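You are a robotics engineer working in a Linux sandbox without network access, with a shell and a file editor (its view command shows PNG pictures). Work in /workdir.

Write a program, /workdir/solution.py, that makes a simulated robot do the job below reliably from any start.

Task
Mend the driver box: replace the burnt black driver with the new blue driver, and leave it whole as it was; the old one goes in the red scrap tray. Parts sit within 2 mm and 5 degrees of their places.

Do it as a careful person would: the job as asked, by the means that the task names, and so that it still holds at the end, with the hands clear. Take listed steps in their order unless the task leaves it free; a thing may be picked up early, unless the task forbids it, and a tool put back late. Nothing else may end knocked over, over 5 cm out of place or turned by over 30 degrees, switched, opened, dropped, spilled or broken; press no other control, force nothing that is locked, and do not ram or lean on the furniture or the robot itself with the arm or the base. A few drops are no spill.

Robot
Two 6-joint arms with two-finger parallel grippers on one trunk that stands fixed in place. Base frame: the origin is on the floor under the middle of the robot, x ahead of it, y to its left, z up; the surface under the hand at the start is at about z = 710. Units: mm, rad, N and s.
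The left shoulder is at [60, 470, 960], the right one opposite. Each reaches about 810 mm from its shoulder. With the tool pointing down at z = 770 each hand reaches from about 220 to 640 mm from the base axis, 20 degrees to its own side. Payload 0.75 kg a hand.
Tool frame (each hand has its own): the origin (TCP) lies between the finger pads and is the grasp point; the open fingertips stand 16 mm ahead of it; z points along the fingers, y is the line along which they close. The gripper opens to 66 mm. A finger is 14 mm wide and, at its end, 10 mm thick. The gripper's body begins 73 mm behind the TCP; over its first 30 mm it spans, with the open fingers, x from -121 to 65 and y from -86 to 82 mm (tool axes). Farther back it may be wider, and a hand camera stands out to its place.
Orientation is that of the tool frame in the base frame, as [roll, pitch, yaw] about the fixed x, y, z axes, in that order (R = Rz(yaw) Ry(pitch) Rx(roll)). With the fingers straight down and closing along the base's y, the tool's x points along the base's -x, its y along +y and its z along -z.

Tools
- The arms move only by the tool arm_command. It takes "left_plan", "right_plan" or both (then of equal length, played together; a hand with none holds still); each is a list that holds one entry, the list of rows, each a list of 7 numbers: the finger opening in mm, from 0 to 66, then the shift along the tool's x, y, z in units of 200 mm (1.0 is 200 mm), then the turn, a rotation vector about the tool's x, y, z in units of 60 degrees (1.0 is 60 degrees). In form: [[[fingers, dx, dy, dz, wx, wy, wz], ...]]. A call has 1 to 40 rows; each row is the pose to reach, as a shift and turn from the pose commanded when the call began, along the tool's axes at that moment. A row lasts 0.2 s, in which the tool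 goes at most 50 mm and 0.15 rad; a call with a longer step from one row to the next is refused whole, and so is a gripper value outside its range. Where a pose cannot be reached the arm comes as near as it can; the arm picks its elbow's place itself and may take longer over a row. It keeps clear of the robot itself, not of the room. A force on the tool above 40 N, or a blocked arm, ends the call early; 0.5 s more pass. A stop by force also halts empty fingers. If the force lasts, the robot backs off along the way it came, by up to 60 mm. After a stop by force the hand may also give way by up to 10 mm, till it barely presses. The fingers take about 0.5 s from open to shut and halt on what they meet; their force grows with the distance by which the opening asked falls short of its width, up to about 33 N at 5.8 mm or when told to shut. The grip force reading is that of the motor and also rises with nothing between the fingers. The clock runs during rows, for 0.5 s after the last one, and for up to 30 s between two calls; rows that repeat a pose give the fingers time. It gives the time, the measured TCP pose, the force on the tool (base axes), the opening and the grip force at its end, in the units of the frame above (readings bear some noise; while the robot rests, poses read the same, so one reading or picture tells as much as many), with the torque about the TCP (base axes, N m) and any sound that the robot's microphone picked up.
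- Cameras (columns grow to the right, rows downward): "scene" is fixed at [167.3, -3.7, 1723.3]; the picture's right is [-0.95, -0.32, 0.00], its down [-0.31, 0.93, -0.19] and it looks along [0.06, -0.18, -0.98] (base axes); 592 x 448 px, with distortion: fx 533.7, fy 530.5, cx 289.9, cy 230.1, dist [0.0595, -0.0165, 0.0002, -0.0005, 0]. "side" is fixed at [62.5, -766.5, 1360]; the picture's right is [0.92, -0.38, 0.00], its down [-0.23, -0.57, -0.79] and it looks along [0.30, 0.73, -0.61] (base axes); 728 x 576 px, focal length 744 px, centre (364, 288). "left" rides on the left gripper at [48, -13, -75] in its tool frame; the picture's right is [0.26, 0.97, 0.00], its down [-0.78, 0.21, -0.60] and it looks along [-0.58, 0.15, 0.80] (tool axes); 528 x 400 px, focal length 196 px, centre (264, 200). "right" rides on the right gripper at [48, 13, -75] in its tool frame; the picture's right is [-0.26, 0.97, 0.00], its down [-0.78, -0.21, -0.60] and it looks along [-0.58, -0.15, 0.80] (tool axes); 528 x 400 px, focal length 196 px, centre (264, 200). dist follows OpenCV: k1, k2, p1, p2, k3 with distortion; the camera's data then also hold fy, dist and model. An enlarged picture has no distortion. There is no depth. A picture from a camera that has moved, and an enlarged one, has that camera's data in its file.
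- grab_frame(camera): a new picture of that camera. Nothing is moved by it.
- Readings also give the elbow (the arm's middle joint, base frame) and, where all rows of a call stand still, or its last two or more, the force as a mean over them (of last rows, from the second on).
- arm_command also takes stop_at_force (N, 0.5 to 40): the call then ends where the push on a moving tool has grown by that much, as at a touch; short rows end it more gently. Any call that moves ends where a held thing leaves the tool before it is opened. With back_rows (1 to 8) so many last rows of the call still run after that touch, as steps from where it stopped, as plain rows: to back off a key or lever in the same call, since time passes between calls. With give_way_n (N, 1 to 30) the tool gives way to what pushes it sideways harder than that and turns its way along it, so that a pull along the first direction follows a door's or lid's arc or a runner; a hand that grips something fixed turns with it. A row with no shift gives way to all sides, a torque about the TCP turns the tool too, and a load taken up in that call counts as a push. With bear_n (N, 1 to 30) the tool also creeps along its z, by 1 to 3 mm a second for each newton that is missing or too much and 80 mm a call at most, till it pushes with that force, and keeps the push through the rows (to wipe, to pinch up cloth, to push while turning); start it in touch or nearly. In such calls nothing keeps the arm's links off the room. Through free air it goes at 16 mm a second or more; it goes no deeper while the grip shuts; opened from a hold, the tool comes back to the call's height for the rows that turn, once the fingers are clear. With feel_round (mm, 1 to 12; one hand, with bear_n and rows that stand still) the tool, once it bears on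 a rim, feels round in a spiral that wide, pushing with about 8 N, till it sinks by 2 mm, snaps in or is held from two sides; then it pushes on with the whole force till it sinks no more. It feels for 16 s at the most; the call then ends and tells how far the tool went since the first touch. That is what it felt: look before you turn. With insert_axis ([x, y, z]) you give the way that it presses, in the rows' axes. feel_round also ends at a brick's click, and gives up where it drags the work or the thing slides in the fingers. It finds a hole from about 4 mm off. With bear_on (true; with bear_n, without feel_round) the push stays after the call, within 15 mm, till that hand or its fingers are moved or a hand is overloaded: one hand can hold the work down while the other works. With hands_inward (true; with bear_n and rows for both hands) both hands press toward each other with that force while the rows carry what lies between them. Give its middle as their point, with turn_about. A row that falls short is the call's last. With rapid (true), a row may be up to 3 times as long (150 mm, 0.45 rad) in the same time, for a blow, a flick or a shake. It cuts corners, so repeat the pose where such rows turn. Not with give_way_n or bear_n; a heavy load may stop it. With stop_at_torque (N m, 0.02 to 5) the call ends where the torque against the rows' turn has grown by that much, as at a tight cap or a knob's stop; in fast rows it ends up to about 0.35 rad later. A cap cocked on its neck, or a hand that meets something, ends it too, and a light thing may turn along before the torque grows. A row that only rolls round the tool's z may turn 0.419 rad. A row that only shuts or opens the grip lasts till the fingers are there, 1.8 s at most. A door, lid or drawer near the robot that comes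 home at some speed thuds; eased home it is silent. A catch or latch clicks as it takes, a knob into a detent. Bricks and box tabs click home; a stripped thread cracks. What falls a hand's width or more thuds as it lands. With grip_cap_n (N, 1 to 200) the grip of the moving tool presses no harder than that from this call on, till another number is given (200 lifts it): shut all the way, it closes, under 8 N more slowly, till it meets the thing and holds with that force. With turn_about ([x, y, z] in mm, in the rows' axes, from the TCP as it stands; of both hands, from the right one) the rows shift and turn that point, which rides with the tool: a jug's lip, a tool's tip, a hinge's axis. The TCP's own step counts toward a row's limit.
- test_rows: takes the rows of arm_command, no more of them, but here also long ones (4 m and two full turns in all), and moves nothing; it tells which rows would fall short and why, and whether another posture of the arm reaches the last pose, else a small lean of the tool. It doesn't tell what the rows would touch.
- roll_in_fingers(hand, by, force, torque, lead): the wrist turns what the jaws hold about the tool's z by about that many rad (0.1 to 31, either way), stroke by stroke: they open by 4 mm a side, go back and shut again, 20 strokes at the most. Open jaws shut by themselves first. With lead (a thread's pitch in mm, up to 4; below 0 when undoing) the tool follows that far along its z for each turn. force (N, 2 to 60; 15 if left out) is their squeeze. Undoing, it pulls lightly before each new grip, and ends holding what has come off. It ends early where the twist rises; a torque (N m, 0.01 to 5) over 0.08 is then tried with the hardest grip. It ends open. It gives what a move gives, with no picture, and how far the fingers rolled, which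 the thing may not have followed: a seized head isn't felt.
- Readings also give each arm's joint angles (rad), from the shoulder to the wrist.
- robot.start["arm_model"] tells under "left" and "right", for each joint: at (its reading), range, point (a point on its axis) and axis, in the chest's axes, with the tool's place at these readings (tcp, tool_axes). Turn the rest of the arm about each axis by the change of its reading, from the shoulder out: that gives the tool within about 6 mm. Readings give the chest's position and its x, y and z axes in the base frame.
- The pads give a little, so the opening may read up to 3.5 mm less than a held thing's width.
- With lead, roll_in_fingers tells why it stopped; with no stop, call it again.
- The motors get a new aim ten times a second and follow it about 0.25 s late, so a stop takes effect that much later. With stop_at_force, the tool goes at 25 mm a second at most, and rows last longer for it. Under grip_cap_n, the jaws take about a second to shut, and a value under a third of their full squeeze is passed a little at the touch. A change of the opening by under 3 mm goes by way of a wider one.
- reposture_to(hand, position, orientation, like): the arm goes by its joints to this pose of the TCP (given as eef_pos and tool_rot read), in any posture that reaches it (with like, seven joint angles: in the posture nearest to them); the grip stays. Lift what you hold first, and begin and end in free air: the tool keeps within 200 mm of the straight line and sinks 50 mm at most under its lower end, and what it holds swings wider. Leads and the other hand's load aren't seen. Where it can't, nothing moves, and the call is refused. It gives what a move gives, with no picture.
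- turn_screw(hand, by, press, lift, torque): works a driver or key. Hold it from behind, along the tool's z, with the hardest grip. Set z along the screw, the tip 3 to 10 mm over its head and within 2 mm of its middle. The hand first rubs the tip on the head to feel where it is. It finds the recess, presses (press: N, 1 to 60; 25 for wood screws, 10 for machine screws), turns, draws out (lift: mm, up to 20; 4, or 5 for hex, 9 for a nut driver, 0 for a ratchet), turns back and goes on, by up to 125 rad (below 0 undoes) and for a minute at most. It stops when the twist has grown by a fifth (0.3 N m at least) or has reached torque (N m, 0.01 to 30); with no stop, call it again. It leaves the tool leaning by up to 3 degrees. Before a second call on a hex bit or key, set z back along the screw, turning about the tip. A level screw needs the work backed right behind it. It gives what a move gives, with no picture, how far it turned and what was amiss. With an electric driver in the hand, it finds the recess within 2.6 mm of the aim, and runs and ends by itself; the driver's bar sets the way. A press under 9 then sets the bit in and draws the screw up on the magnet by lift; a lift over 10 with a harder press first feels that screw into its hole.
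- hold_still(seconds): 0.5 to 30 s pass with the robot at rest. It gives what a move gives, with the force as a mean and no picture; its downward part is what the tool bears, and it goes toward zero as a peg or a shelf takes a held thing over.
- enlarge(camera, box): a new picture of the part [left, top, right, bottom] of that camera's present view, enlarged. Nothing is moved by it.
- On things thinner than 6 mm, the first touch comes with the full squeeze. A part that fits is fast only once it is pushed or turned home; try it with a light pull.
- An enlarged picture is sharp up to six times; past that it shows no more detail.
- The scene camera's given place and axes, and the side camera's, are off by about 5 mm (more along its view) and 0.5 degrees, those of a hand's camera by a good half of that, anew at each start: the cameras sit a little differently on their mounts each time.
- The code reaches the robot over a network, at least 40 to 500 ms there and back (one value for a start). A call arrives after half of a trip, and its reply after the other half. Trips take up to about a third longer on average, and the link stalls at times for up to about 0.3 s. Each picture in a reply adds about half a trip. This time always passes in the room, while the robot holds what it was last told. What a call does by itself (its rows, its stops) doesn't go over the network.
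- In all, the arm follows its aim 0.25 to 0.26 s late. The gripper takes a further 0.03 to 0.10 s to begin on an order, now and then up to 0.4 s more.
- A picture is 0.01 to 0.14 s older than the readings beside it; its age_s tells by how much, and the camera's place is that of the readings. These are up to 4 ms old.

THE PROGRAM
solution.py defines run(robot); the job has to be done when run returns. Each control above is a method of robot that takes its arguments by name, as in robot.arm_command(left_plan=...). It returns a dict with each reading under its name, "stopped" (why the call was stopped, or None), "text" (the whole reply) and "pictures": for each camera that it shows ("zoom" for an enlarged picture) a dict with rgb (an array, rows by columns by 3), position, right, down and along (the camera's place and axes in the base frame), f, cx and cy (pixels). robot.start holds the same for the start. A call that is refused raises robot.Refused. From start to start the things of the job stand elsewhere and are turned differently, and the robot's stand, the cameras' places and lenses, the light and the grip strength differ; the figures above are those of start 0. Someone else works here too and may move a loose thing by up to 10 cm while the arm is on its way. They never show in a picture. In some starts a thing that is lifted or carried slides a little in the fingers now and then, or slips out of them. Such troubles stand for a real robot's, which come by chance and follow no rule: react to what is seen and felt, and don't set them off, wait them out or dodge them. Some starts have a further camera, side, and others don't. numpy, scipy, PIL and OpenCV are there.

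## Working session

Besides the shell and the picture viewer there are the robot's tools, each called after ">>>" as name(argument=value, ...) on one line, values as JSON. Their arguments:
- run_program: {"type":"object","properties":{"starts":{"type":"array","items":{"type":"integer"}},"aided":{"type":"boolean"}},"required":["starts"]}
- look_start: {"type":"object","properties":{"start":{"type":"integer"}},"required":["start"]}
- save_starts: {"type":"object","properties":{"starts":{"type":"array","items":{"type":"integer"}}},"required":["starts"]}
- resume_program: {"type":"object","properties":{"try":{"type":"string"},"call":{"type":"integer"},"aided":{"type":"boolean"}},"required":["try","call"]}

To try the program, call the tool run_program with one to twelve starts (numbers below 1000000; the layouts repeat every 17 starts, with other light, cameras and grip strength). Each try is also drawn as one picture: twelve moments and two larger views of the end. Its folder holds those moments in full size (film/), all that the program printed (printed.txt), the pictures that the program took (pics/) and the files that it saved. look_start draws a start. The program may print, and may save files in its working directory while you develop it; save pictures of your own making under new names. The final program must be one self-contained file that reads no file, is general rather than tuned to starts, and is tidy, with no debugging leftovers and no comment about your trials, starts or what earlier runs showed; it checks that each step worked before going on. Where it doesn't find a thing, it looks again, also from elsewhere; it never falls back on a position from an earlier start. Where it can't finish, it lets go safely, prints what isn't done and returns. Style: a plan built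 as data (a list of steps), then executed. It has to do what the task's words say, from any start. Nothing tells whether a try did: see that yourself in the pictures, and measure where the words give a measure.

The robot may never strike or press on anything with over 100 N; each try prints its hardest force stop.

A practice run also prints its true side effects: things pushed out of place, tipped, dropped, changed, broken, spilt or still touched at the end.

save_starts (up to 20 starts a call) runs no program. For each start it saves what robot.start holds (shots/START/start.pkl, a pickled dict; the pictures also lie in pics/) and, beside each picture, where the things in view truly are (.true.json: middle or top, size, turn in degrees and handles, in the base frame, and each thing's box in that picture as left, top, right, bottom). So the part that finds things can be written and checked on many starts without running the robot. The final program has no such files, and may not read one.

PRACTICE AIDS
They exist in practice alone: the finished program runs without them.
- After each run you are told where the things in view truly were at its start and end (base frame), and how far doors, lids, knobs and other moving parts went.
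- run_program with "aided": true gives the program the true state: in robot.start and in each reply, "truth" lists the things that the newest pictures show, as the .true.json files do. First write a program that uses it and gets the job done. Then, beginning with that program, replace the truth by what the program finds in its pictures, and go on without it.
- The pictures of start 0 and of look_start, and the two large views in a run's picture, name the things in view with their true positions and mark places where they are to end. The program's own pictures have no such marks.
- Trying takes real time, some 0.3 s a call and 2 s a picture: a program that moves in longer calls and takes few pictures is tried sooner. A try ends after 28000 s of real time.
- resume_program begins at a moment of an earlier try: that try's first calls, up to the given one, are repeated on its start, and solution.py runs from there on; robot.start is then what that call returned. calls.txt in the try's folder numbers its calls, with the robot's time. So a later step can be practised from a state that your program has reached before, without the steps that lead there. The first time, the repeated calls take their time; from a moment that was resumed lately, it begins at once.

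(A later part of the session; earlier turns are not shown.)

View /tmp/m.png

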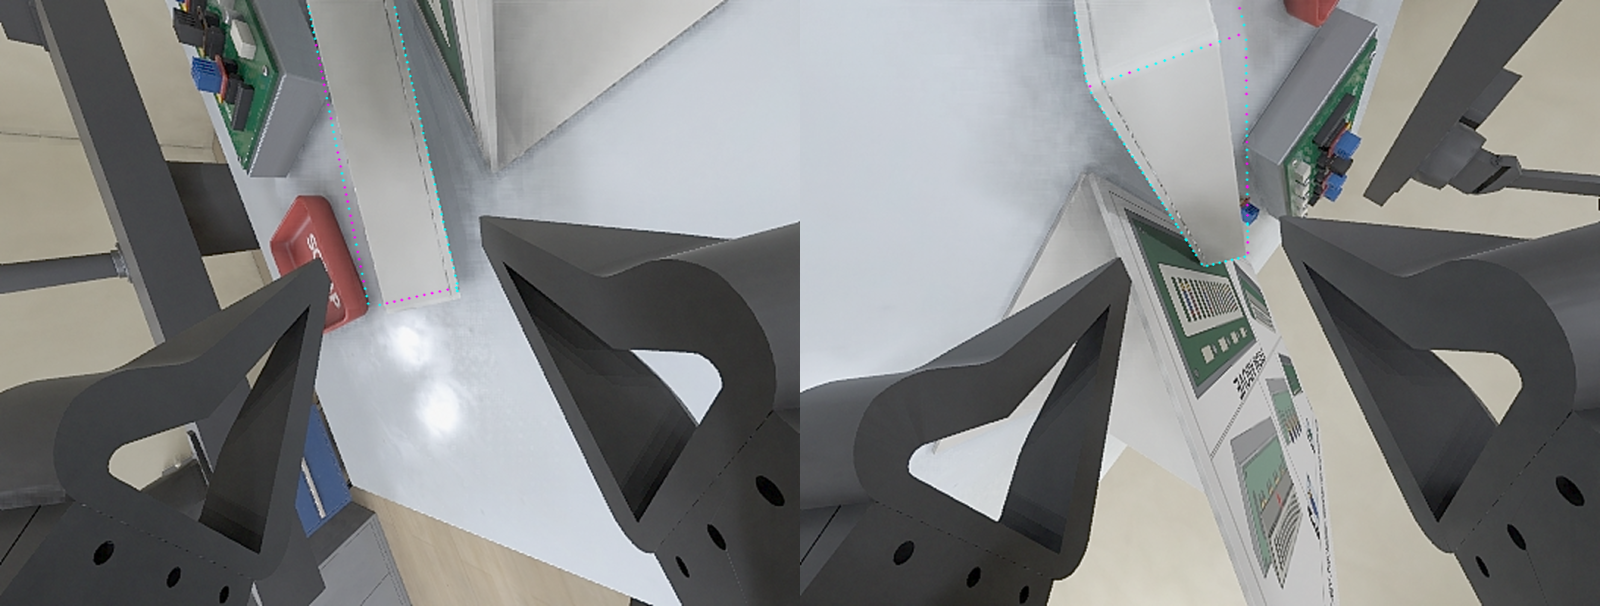

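```bash
cd /workdir && wc -l src/* && cat mk.sh
```

```text
   78 src/a_geometry.py
  420 src/b_vision.py
  148 src/c_models.py
   60 src/d_kinematics.py
  192 src/e_hand.py
  129 src/f_bench.py
  162 src/g_planner.py
  275 src/h_looking.py
  385 src/i_job.py
 1849 total
#!/bin/bash
# usage: mk.sh ['dev settings']  -> dev build (Spy + prints);  mk.sh clean -> final build
cd /workdir
if [ "$1" = clean ]; then cat src/[a-z]_*.py > solution.py; else cat src/[a-z]_*.py exp/spy.py > solution.py; echo "$1" >> solution.py; fi
python -m py_compile solution.py && (python -m pyflakes solution.py 2>/dev/null | head); wc -l solution.py
```

```bash
cd /workdir && cat src/a_geometry.py src/b_vision.py
```

```text
from collections import namedtuple
from copy import copy
from functools import lru_cache
from itertools import product

import cv2
import numpy as np
from scipy.spatial import ConvexHull
from scipy.spatial.transform import Rotation

# ---------------------------------------------------------------- poses (4 x 4 matrices, mm)

UP = np.array([0.0, 0.0, 1.0])


def turn(vector):
    return Rotation.from_rotvec(vector).as_matrix()


def turn_vector(matrix):
    return Rotation.from_matrix(matrix[:3, :3]).as_rotvec()


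def pose(position=(0, 0, 0), rotation=None):
    T = np.eye(4)
    T[:3, 3] = position
    if rotation is not None:
        T[:3, :3] = rotation
    return T


def flat_pose(x, y, z, yaw=0.0):
    return pose((x, y, z), turn((0, 0, yaw)))


def inverse(T):
    return pose(-T[:3, :3].T @ T[:3, 3], T[:3, :3].T)


def apply(T, points):
    return np.asarray(points, float) @ T[:3, :3].T + T[:3, 3]


def shifted(T, shift):
    return pose(shift) @ T


def raised(T, height):
    return shifted(T, (0, 0, height))


def nudged(T, twist, about=None):
    """T shifted by twist[:3] and turned by twist[3:] (base axes) about a point, by default its origin."""
    about = T[:3, 3] if about is None else about
    R = turn(twist[3:])
    return pose(about + twist[:3] - R @ about, R) @ T


def twist_between(A, B, point=(0, 0, 0)):
    """The shift of a point of A's frame, and the turn, that take A to B (base axes)."""
    return np.r_[apply(B, point) - apply(A, point), turn_vector(B[:3, :3] @ A[:3, :3].T)]


def between(A, B, reach, angle):
    """Evenly spaced poses after A up to B, no farther apart than reach (mm) and angle (rad)."""
    twist = twist_between(A, B)
    count = max(1, int(np.ceil(max(length(twist[:3]) / reach, length(twist[3:]) / angle))))
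    return [nudged(A, twist * (k + 1) / count) for k in range(count)]


def yaw_of(T):
    return np.arctan2(T[1, 0], T[0, 0])


def length(vector):
    return float(np.linalg.norm(vector))


# ---------------------------------------------------------------- pictures and the fitting of shapes

NOTHING, YELLOW, BLUE, RED, GREEN, WHITE, SHADE, DARK, METAL, HOLE, SCREEN, BUSY = range(12)


def ramp(value, low, high):
    return np.clip((value - low) / (high - low), 0.0, 1.0)


def colour_shares(rgb):
    """How yellow, blue, red and green each pixel is (0 to 1), indexed by material in the last axis."""
    r, g, b = np.moveaxis(rgb, -1, 0)
    top = np.maximum(np.maximum(r, g), b) + 12.0
    shares = np.zeros(rgb.shape[:-1] + (GREEN + 1,), np.float32)
    shares[..., YELLOW] = ramp((np.minimum(r, g) - b) / top, 0.12, 0.45) * ramp((r - g) / top, -0.25, -0.08)
    shares[..., BLUE] = ramp((b - r) / top, 0.15, 0.40) * ramp((b - g) / top, 0.02, 0.15)
    shares[..., RED] = ramp((r - g) / top, 0.20, 0.42) * ramp((g - b) / top, 0.35, 0.18)
    shares[..., GREEN] = ramp((g - r) / top, 0.06, 0.25) * ramp((g - b) / top, 0.0, 0.10)
    return shares


class View:
    """A picture with its camera."""

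    def __init__(self, picture):
        self.rgb = picture["rgb"].astype(np.float32)
        self.size = np.array(self.rgb.shape[1::-1], float)
        self.eye = np.array(picture["position"], float)
        left, _, right = np.linalg.svd(np.array([picture[k] for k in ("right", "down", "along")], float))
        self.axes = left @ right
        self.focal = np.array([picture["f"], picture.get("fy", picture["f"])], float)
        self.centre = np.array([picture["cx"], picture["cy"]], float)
        self.radial = np.array(picture.get("dist", np.zeros(5)), float)[[0, 1, 4]]
        self.blurred = {}
        self.screens = []

    @property
    def frame(self):
        return pose(self.eye, self.axes.T)

    def carried(self, T):
        """The same picture with its camera moved by T."""
        view = copy(self)
        view.eye, view.axes = apply(T, self.eye), self.axes @ T[:3, :3].T
        view.screens = [(shape, T @ place) for shape, place in self.screens]
        return view

    def tint(self, colour):
        """How much (0 to 1) of a colour each pixel has.

        DARK stands for grey that is darker than its surroundings, BUSY for whatever is not plain.
        """
        light = cv2.GaussianBlur(self.rgb.max(-1), (0, 0), 0.7) + 4.0
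        if colour == BUSY:
            spread = cv2.morphologyEx(np.log(light + 8), cv2.MORPH_GRADIENT, np.ones((5, 5)))
            return ramp(spread, 0.07, 0.3)
        shares = colour_shares(self.rgb)
        if colour != DARK:
            return shares[..., colour]
        width = 2 * int(min(60, 0.05 * self.focal[0])) + 1
        around = cv2.blur(cv2.morphologyEx(light, cv2.MORPH_CLOSE, np.ones((2 * width + 1,) * 2)), (width, width))
        return ramp(light / around, 0.7, 0.45) * (1 - shares.max(-1))

    def unhidden(self, bodies=(), above=-np.inf, colours=()):
        """1 for each pixel that shows neither the camera's own fingers nor what the bodies have above a height or
        in one of the colours."""
        columns, rows = np.meshgrid(*(np.arange(2.0, n, 4.0) for n in self.size))
        rays = self.rays(np.stack([columns.ravel(), rows.ravel()], 1))
        free = np.ones(len(rays), np.float32)
        for group, lowest in ((self.screens, -np.inf), (list(bodies), above)):
            if group:
                depth, material, _ = cast_all(group, self.eye, rays)
                high = self.eye[2] + np.minimum(depth, 1e5) * rays[:, 2] > lowest
                free[np.isfinite(depth) & (high | np.isin(material, colours))] = 0
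        return cv2.resize(free.reshape(rows.shape), self.rgb.shape[1::-1], interpolation=cv2.INTER_LINEAR).round()

    def stretch(self, xy):
        r2 = (xy ** 2).sum(-1, keepdims=True)
        return 1 + r2 * (self.radial[0] + r2 * (self.radial[1] + r2 * self.radial[2]))

    def project(self, points):
        local = (np.asarray(points, float) - self.eye) @ self.axes.T
        depth = np.maximum(local[..., 2], 1e-3)
        xy = np.clip(local[..., :2] / depth[..., None], -8, 8)
        return xy * self.stretch(np.clip(xy, -0.9, 0.9)) * self.focal + self.centre, depth

    def rays(self, pixels):
        """Directions whose multiples by a depth lead from the eye to what the pixels show."""
        xy = seen = (np.asarray(pixels, float) - self.centre) / self.focal
        for _ in range(4 if self.radial.any() else 0):
            xy = seen / self.stretch(xy)
        return xy @ self.axes[:2] + self.axes[2]

    def on_plane(self, pixel, point, normal):
        ray = self.rays(pixel)
        return self.eye + ray * ((point - self.eye) @ normal) / (ray @ normal)

    def inside(self, pixels, margin=0.0):
        return np.all((pixels >= margin) & (pixels <= self.size - margin), -1)

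    def sample(self, pixels, blur=0.0):
        blur = round(2 * blur) / 2
        if blur not in self.blurred:
            self.blurred[blur] = cv2.GaussianBlur(self.rgb, (0, 0), blur) if blur else self.rgb
        return sample_image(self.blurred[blur], pixels)


def sample_image(image, pixels):
    grid = (pixels.reshape(-1, 2) - 0.5).astype(np.float32)
    padded = np.zeros((-(-len(grid) // 512) * 512, 2), np.float32)
    padded[:len(grid)] = grid
    values = cv2.remap(image, padded.reshape(-1, 512, 2), None, cv2.INTER_LINEAR, borderMode=cv2.BORDER_REPLICATE)
    return values.reshape(len(padded), -1)[:len(grid)].reshape(pixels.shape[:-1] + image.shape[2:])


class Shape:
    """Blocks (x0, x1, y0, y1, z0, z1, material, traced) and convex hulls (corners, material, traced edges).

    Points along the traced edges are looked for in pictures; the rest only hides what lies behind it.
    """

    def __init__(self, blocks=(), hulls=(), spacing=1.0):
        self.blocks = list(blocks)
        table = np.array([b[:7] for b in self.blocks], float).reshape(-1, 7)
        self.low, self.high = table[:, 0:6:2], table[:, 1:6:2]
        self.materials = table[:, 6].astype(int)
        self.hulls = [(np.unique(ConvexHull(c).equations.round(6), axis=0), m) for c, m, _ in hulls]
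        lines = [line for b in self.blocks if b[7] for line in block_edges(b)]
        lines += [(c[i], c[j]) for c, _, edges in hulls for i, j in edges]
        corners = np.vstack([self.low, self.high] + [c for c, _, _ in hulls])
        self.corners = np.array(list(product(*zip(corners.min(0), corners.max(0)))))
        self.middle = self.corners.mean(0)
        self.lines = np.array(lines, float).reshape(-1, 2, 3)
        spans = self.lines[:, 1] - self.lines[:, 0]
        counts = np.maximum(1, np.round(np.linalg.norm(spans, axis=1) / spacing)).astype(int)
        self.line_of = np.repeat(np.arange(len(counts)), counts)
        self.place_on_line = np.arange(counts.sum()) - np.repeat(np.cumsum(counts) - counts, counts)
        self.share = (self.place_on_line + 0.5) / counts[self.line_of]
        self.points = self.lines[self.line_of, 0] + self.share[:, None] * spans[self.line_of]
        self.steps = (spans / counts[:, None])[self.line_of]

    def cast(self, T, eye, rays):
        """Depth, material and face number of the first surface along each ray."""
        start = apply(inverse(T), eye).astype(np.float32)
        rays = (rays @ T[:3, :3]).astype(np.float32)
        rays[np.abs(rays) < 1e-7] = 1e-7
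        each = np.arange(len(rays))
        depth = np.full(len(rays), np.inf)
        material, face = np.zeros(len(rays), int), np.zeros(len(rays), int)
        if self.blocks:
            entries, leave = [], np.inf
            for k in range(3):
                a = (self.low[:, k] - start[k]).astype(np.float32) / rays[:, k, None]
                b = (self.high[:, k] - start[k]).astype(np.float32) / rays[:, k, None]
                entries.append(np.minimum(a, b))
                leave = np.minimum(leave, np.maximum(a, b))
            enter = np.maximum(np.maximum(entries[0], entries[1]), entries[2])
            enter[(enter > leave) | (enter < 0)] = np.inf
            first = enter.argmin(1)
            depth = enter[each, first].astype(float)
            hit = np.isfinite(depth)
            material = self.materials[first] * hit
            face = (1 + np.argmax([e[each, first] for e in entries], 0)) * hit
        for planes, stuff in self.hulls:
            slope = rays @ planes[:, :3].T
            crossing = -(planes[:, :3] @ start + planes[:, 3]) / np.where(np.abs(slope) < 1e-9, 1e-9, slope)
            entering = np.where(slope < 0, crossing, -np.inf)
            enter = entering.max(1)
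            hit = (enter <= np.where(slope >= 0, crossing, np.inf).min(1)) & (enter > 0) & (enter < depth)
            depth[hit], material[hit], face[hit] = enter[hit], stuff, 4 + entering.argmax(1)[hit]
        return depth, material, face


def block_edges(block):
    spans = [block[0:2], block[2:4], block[4:6]]
    if spans[2][1] - spans[2][0] < 0.2:
        spans[2] = spans[2][1:]
    for axis in range(3):
        if len(spans[axis]) == 2:
            for rest in product(*(spans[k] for k in range(3) if k != axis)):
                yield [rest[:axis] + (end,) + rest[axis:] for end in spans[axis]]


def cast_all(bodies, eye, rays):
    depth, material, face = bodies[0][0].cast(bodies[0][1], eye, rays)
    for shape, T in bodies[1:]:
        d, m, f = shape.cast(T, eye, rays)
        nearer = d < depth
        depth[nearer], material[nearer], face[nearer] = d[nearer], m[nearer], f[nearer]
    return depth, material, face


Edges = namedtuple("Edges", "view index normals behind ahead")
Match = namedtuple("Match", "view index normals pixels weights expected")
Fit = namedtuple("Fit", "pose share count")


def visible_edges(shape, T, view, others, creases=True):
    """The shape's edge points that the view shows clearly, with the materials on their two sides.

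    Creases, the edges within one material, are easily mistaken for one another from afar.
    """
    points = apply(T, shape.points)
    pixels, depth = view.project(points)
    along = view.project(points + 0.1 * shape.steps @ T[:3, :3].T)[0] - pixels
    pitch = 10 * np.linalg.norm(along, axis=1) + 1e-6
    every = np.ceil(4.0 / pitch).astype(int)
    index = np.flatnonzero(view.inside(pixels, 4) & (depth > 15) & (shape.place_on_line % every == every // 2))
    pixels, depth = pixels[index], depth[index]
    normals = along[index, ::-1] * (-10, 10) / pitch[index, None]
    probes = pixels + np.array([-1.8, -0.3, 0.3, 1.8])[:, None, None] * normals
    hits = cast_all([(shape, T)] + view.screens + list(others), view.eye, view.rays(probes.reshape(-1, 2)))
    far, material, face = (h.reshape(4, -1) for h in hits)
    far = np.minimum(far, 1e5)
    label = material * 64 + face
    slack = 0.4 + 2.5 * depth / view.focal[0]
    clear = (label[0] == label[1]) & (label[2] == label[3]) & (label[1] != label[2])
    clear &= np.abs(np.minimum(far[1], far[2]) - depth) < slack
    clear &= (material[1] != SCREEN) & (material[2] != SCREEN)
    clear &= (material[1] != material[2]) | (np.isin(material[1], (BLUE, WHITE)) & creases)
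    clear &= np.isin(material[1:3], (NOTHING, METAL)).sum(0) < 2
    return Edges(view, index[clear], normals[clear], material[1][clear], material[2][clear])


BRIGHTNESS = np.array([0, 1, 0, 0, 0, 2, 0, -2, 0, -1, 0])


def brightness_order(behind, ahead):
    """1 where the material ahead is the brighter one, -1 where it is the darker, 0 where it may be either."""
    either = np.isin(behind, (NOTHING, WHITE)) & np.isin(ahead, (NOTHING, WHITE))
    return np.sign(BRIGHTNESS[ahead] - BRIGHTNESS[behind]) * ~either


def edge_scores(profiles, behind, ahead):
    """How well each place along a colour profile passes from the one material to the other."""
    shares = colour_shares(profiles)
    light = np.log(profiles.mean(-1) + 12.0)
    rise = light[:, 4:] - light[:, :-4]
    total, terms = np.zeros(rise.shape), np.zeros(len(rise))
    for material, sign in ((behind, -1), (ahead, 1)):
        tinted = (material >= YELLOW) & (material <= GREEN) & (behind != ahead)
        own = shares[np.arange(len(shares)), :, np.where(tinted, material, 0)]
        total += sign * (own[:, 4:] - own[:, :-4])
        terms += tinted
    order = brightness_order(behind, ahead)
    total += np.tanh(2.5 * order[:, None] * rise)
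    terms += order != 0
    plain = terms == 0
    total[plain] = 0.6 * np.tanh(3.0 * np.abs(rise[plain]))
    return total / np.maximum(terms, 1)[:, None]


def edge_contrast(shape, T, view, shifts, width, others=()):
    """For each shift of a pose, the sum of the steps in brightness (up to 1 each) across the shape's edges."""
    edges = visible_edges(shape, T, view, others)
    if not len(edges.index):
        return np.zeros(len(shifts))
    pixels, depth = view.project(apply(T, shape.points[edges.index]) + shifts[:, None])
    step = max(1.0, width * view.focal[0] / np.median(depth))
    behind, ahead = (view.sample(pixels + k * step * edges.normals, step / 2).mean(-1) + 12 for k in (-1, 1))
    order, rise = brightness_order(edges.behind, edges.ahead), np.tanh(2 * np.log(ahead / behind))
    return (np.where(order, order * rise, np.abs(rise)) * view.inside(pixels)).sum(1)


def match_edges(shape, T, edges, reach):
    """Look for each edge point across its edge, up to reach (mm) away."""
    view = edges.view
    pixels, depth = view.project(apply(T, shape.points[edges.index]))
    radius = np.maximum(2.5, reach * view.focal[0] / depth)
    step = float(np.clip(np.median(radius) / 10, 0.8, 4.0))
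    half = int(min(24, np.ceil(radius.max() / step))) + 2
    offsets = step * np.arange(-half, half + 1)
    line = pixels[:, None] + offsets[:, None] * edges.normals[:, None]
    aside = step * edges.normals[:, None, ::-1] * (1.3, -1.3)
    blur = 0.5 * step if step > 1 else 0.0
    profiles = sum(view.sample(line + k * aside, blur) for k in (-1, 0, 1)) / 3
    slope = np.linalg.norm(profiles[:, 2:] - profiles[:, :-2], axis=-1)
    peak = (slope[:, 1:-1] >= slope[:, :-2]) & (slope[:, 1:-1] > slope[:, 2:]) & (slope[:, 1:-1] > 3)
    distance = np.abs(offsets[2:-2]) / radius[:, None]
    score = edge_scores(profiles, edges.behind, edges.ahead)
    rated = score * peak * (distance <= 1) * (1 - 0.5 * distance ** 2) * view.inside(line[:, 2:-2], 2)
    each, best = np.arange(len(rated)), rated.argmax(1)
    a, b, c = (slope[each, best + k] for k in range(3))
    found = offsets[best + 2] + step * np.clip(0.5 * (c - a) / np.maximum(2 * b - a - c, 1e-6), -0.5, 0.5)
    good = rated[each, best] > 0.12
    pixels = pixels + found[:, None] * edges.normals
    weights = np.minimum(1.0, 1.5 * score[each, best]) / step ** 2
    return Match(view, edges.index[good], edges.normals[good], pixels[good], weights[good], len(good))


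def edge_errors(points, match):
    pixels, depth = match.view.project(points)
    return ((pixels - match.pixels) * match.normals).sum(1), depth


def fit_shape(shape, T, views, reaches, leeway, others=(), prior=None, pivot=None):
    """Move a shape till its edges lie on the pictures' edges.

    reaches: the search distances (mm) of the rounds. leeway: the shift (mm) and the turn about the pivot (rad)
    by which the pose may differ from the prior one. others: (shape, pose) pairs that may hide it or lie behind it.
    """
    prior = T if prior is None else prior
    centre = shape.middle if pivot is None else apply(inverse(prior), pivot)
    stiffness = np.diag(1.0 / np.asarray(leeway, float) ** 2)
    probe = np.array([0.05] * 3 + [5e-4] * 3)
    agreeing = expected = 0
    for reach in reaches:
        edges = [e for e in (visible_edges(shape, T, v, others, reach <= 1) for v in views) if len(e.index)]
        matches = [match_edges(shape, T, e, reach) for e in edges]
        expected = sum(m.expected for m in matches)
        for scale in (0.6, 0.4, 0.3, 0.25, 0.2):
            about = apply(T, centre)
            moved = [nudged(T, twist, about) for twist in np.diag(probe)]
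            normal, pull, agreeing = stiffness.copy(), stiffness @ twist_between(T, prior, centre), 0
            for m in matches:
                local = shape.points[m.index]
                error, depth = edge_errors(apply(T, local), m)
                slopes = np.stack([edge_errors(apply(M, local), m)[0] - error for M in moved], 1) / probe
                per_mm = m.view.focal[0] / depth
                width = np.maximum(0.6, scale * reach * per_mm)
                weights = m.weights / (1 + (error / width) ** 2) ** 2 / (1 + (0.15 * per_mm) ** 2)
                normal += slopes.T @ (slopes * weights[:, None])
                pull -= slopes.T @ (weights * error)
                agreeing += int((np.abs(error) < np.maximum(0.9, 0.25 * per_mm)).sum())
            T = nudged(T, np.linalg.solve(normal, pull), about)
    return Fit(T, agreeing / max(expected, 1), agreeing)


Pattern = namedtuple("Pattern", "colour points plain")


def pattern(colour, coloured, plain, spacing=12.0):
    """Strokes (strings of points) on a thing that have a colour, and strokes on or by it that lack it."""
    groups = []
    for strokes in (coloured, plain):
        legs = [(a, b) for stroke in strokes for a, b in zip(np.array(stroke, float), np.array(stroke[1:], float))]
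        groups.append(np.vstack([np.linspace(a, b, int(length(b - a) / spacing) + 1, False) for a, b in legs]))
    return Pattern(colour, np.vstack(groups), np.repeat((0, 1), [len(group) for group in groups]))


def find_pattern(wanted, view, z, middle, reach, yaws, hidden_by=(), count=1, cell=5.0):
    """The best places (score up to 1, pose) for a pattern that stands at the height z within reach of middle."""
    margin = int(np.linalg.norm(wanted.points[:, :2], axis=1).max() / cell) + 2
    xs, ys = (m + cell * np.arange(-int(r / cell) - margin, int(r / cell) + margin + 1) for m, r in zip(middle, reach))
    grid = np.stack(np.meshgrid(xs, ys, [0.0], indexing="ij"), -1)[:, :, 0]
    free = view.unhidden(hidden_by, z + wanted.points[:, 2].min())
    layers = np.dstack([view.tint(wanted.colour) * free, free])
    heights, level_of = np.unique(np.round(wanted.points[:, 2] / 7) * 7, return_inverse=True)
    maps = []
    for height in heights:
        pixels, depth = view.project(grid + (0, 0, z + height))
        shown = np.float32(view.inside(pixels) & (depth > 20))[..., None]
        maps.append(cv2.GaussianBlur(sample_image(layers, pixels) * shown, (0, 0), 0.8))
    nx, ny = len(xs) - 2 * margin, len(ys) - 2 * margin
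    scores = np.zeros((len(yaws), nx, ny), np.float32)
    for score, yaw in zip(scores, yaws):
        cells = np.round(apply(flat_pose(0, 0, 0, yaw), wanted.points)[:, :2] / cell).astype(int) + margin
        sums = np.zeros((2, nx, ny, 2), np.float32)
        for (i, j), level, plain in zip(cells, level_of, wanted.plain):
            sums[plain] += maps[level][i:i + nx, j:j + ny]
        tinted, seen = np.moveaxis(sums / np.bincount(wanted.plain)[:, None, None, None], -1, 0)
        score += (tinted[0] / (seen[0] + 0.01) - tinted[1] / (seen[1] + 0.01)) * np.sqrt(seen.min(0))
    found = []
    for _ in range(count):
        k, i, j = np.unravel_index(scores.argmax(), scores.shape)
        found.append((float(scores[k, i, j]), flat_pose(xs[margin + i], ys[margin + j], z, yaws[k])))
        scores[:, max(0, i - margin // 2):i + margin // 2, max(0, j - margin // 2):j + margin // 2] = -1
    return found


def small_spots(view, colour, z, hidden_by=()):
    """Where (at the height z) the view shows a patch of a colour that is as large as a driver, and how surely."""
    tint = view.tint(colour) * view.unhidden(hidden_by, z + 2, [colour])
    patches = cv2.morphologyEx((tint > 0.3).astype(np.uint8), cv2.MORPH_CLOSE, np.ones((3, 3), np.uint8))
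    count, labels, _, middles = cv2.connectedComponentsWithStats(patches)
    amounts = np.bincount(labels.ravel(), tint.ravel(), count)
    spots = []
    for middle, amount in zip(middles[1:] + 0.5, amounts[1:]):
        point = view.on_plane(middle, z * UP, UP)
        depth = view.project(point)[1]
        area = amount * depth ** 3 / length(point - view.eye) / view.focal.prod()
        if depth > 20 and 15 < area < 1100:
            spots.append((min(1.0, area / 120), point))
    return spots


class Likeness:
    """Compares the colours about a point of a view with those that a shape would show there."""

    def __init__(self, view, point, radius, colours, hidden_by=()):
        middle, depth = view.project(point)
        steps = np.linspace(-1, 1, 36) * radius * view.focal[0] / depth
        self.view, self.colours = view, colours
        self.pixels = middle + np.stack(np.meshgrid(steps, steps), -1).reshape(-1, 2)
        self.rays = view.rays(self.pixels)
        free = view.unhidden(hidden_by, point[2] + 2, colours)
        layers = np.dstack([view.tint(colour) for colour in colours] + [free])
        layers[..., :-1] *= layers[..., -1:]
        self.layers = cv2.GaussianBlur(layers, (0, 0), max(0.5, 0.3 * (steps[1] - steps[0])))

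    def sample(self, pixels):
        return sample_image(self.layers, pixels) * self.view.inside(pixels)[:, None]

    def rate(self, shape, T, slide=None):
        """The overlap (0 to 1) of the colours, and the pose. Given the normal of a plane as slide, the shape is
        first shifted in that plane till the middles of the first colour match."""
        material = shape.cast(T, self.view.eye, self.rays)[1]
        drawn = material[:, None] == np.array(self.colours)
        seen = self.sample(self.pixels)
        if slide is not None and drawn[:, 0].any() and seen[:, 0].sum() > 1:
            shift = np.average(self.pixels, 0, seen[:, 0]) - self.pixels[drawn[:, 0]].mean(0)
            seen = self.sample(self.pixels + shift)
            middle = apply(T, shape.middle)
            T = shifted(T, self.view.on_plane(self.view.project(middle)[0] + shift, middle, slide) - middle)
        counted = material != SCREEN
        drawn, seen = (drawn * seen[:, -1:])[counted], seen[counted, :-1]
        common, either = np.minimum(drawn, seen).sum(0), np.maximum(drawn, seen).sum(0)
        return float(np.average(common / (either + 3), weights=np.sqrt(either + 1))), T
```

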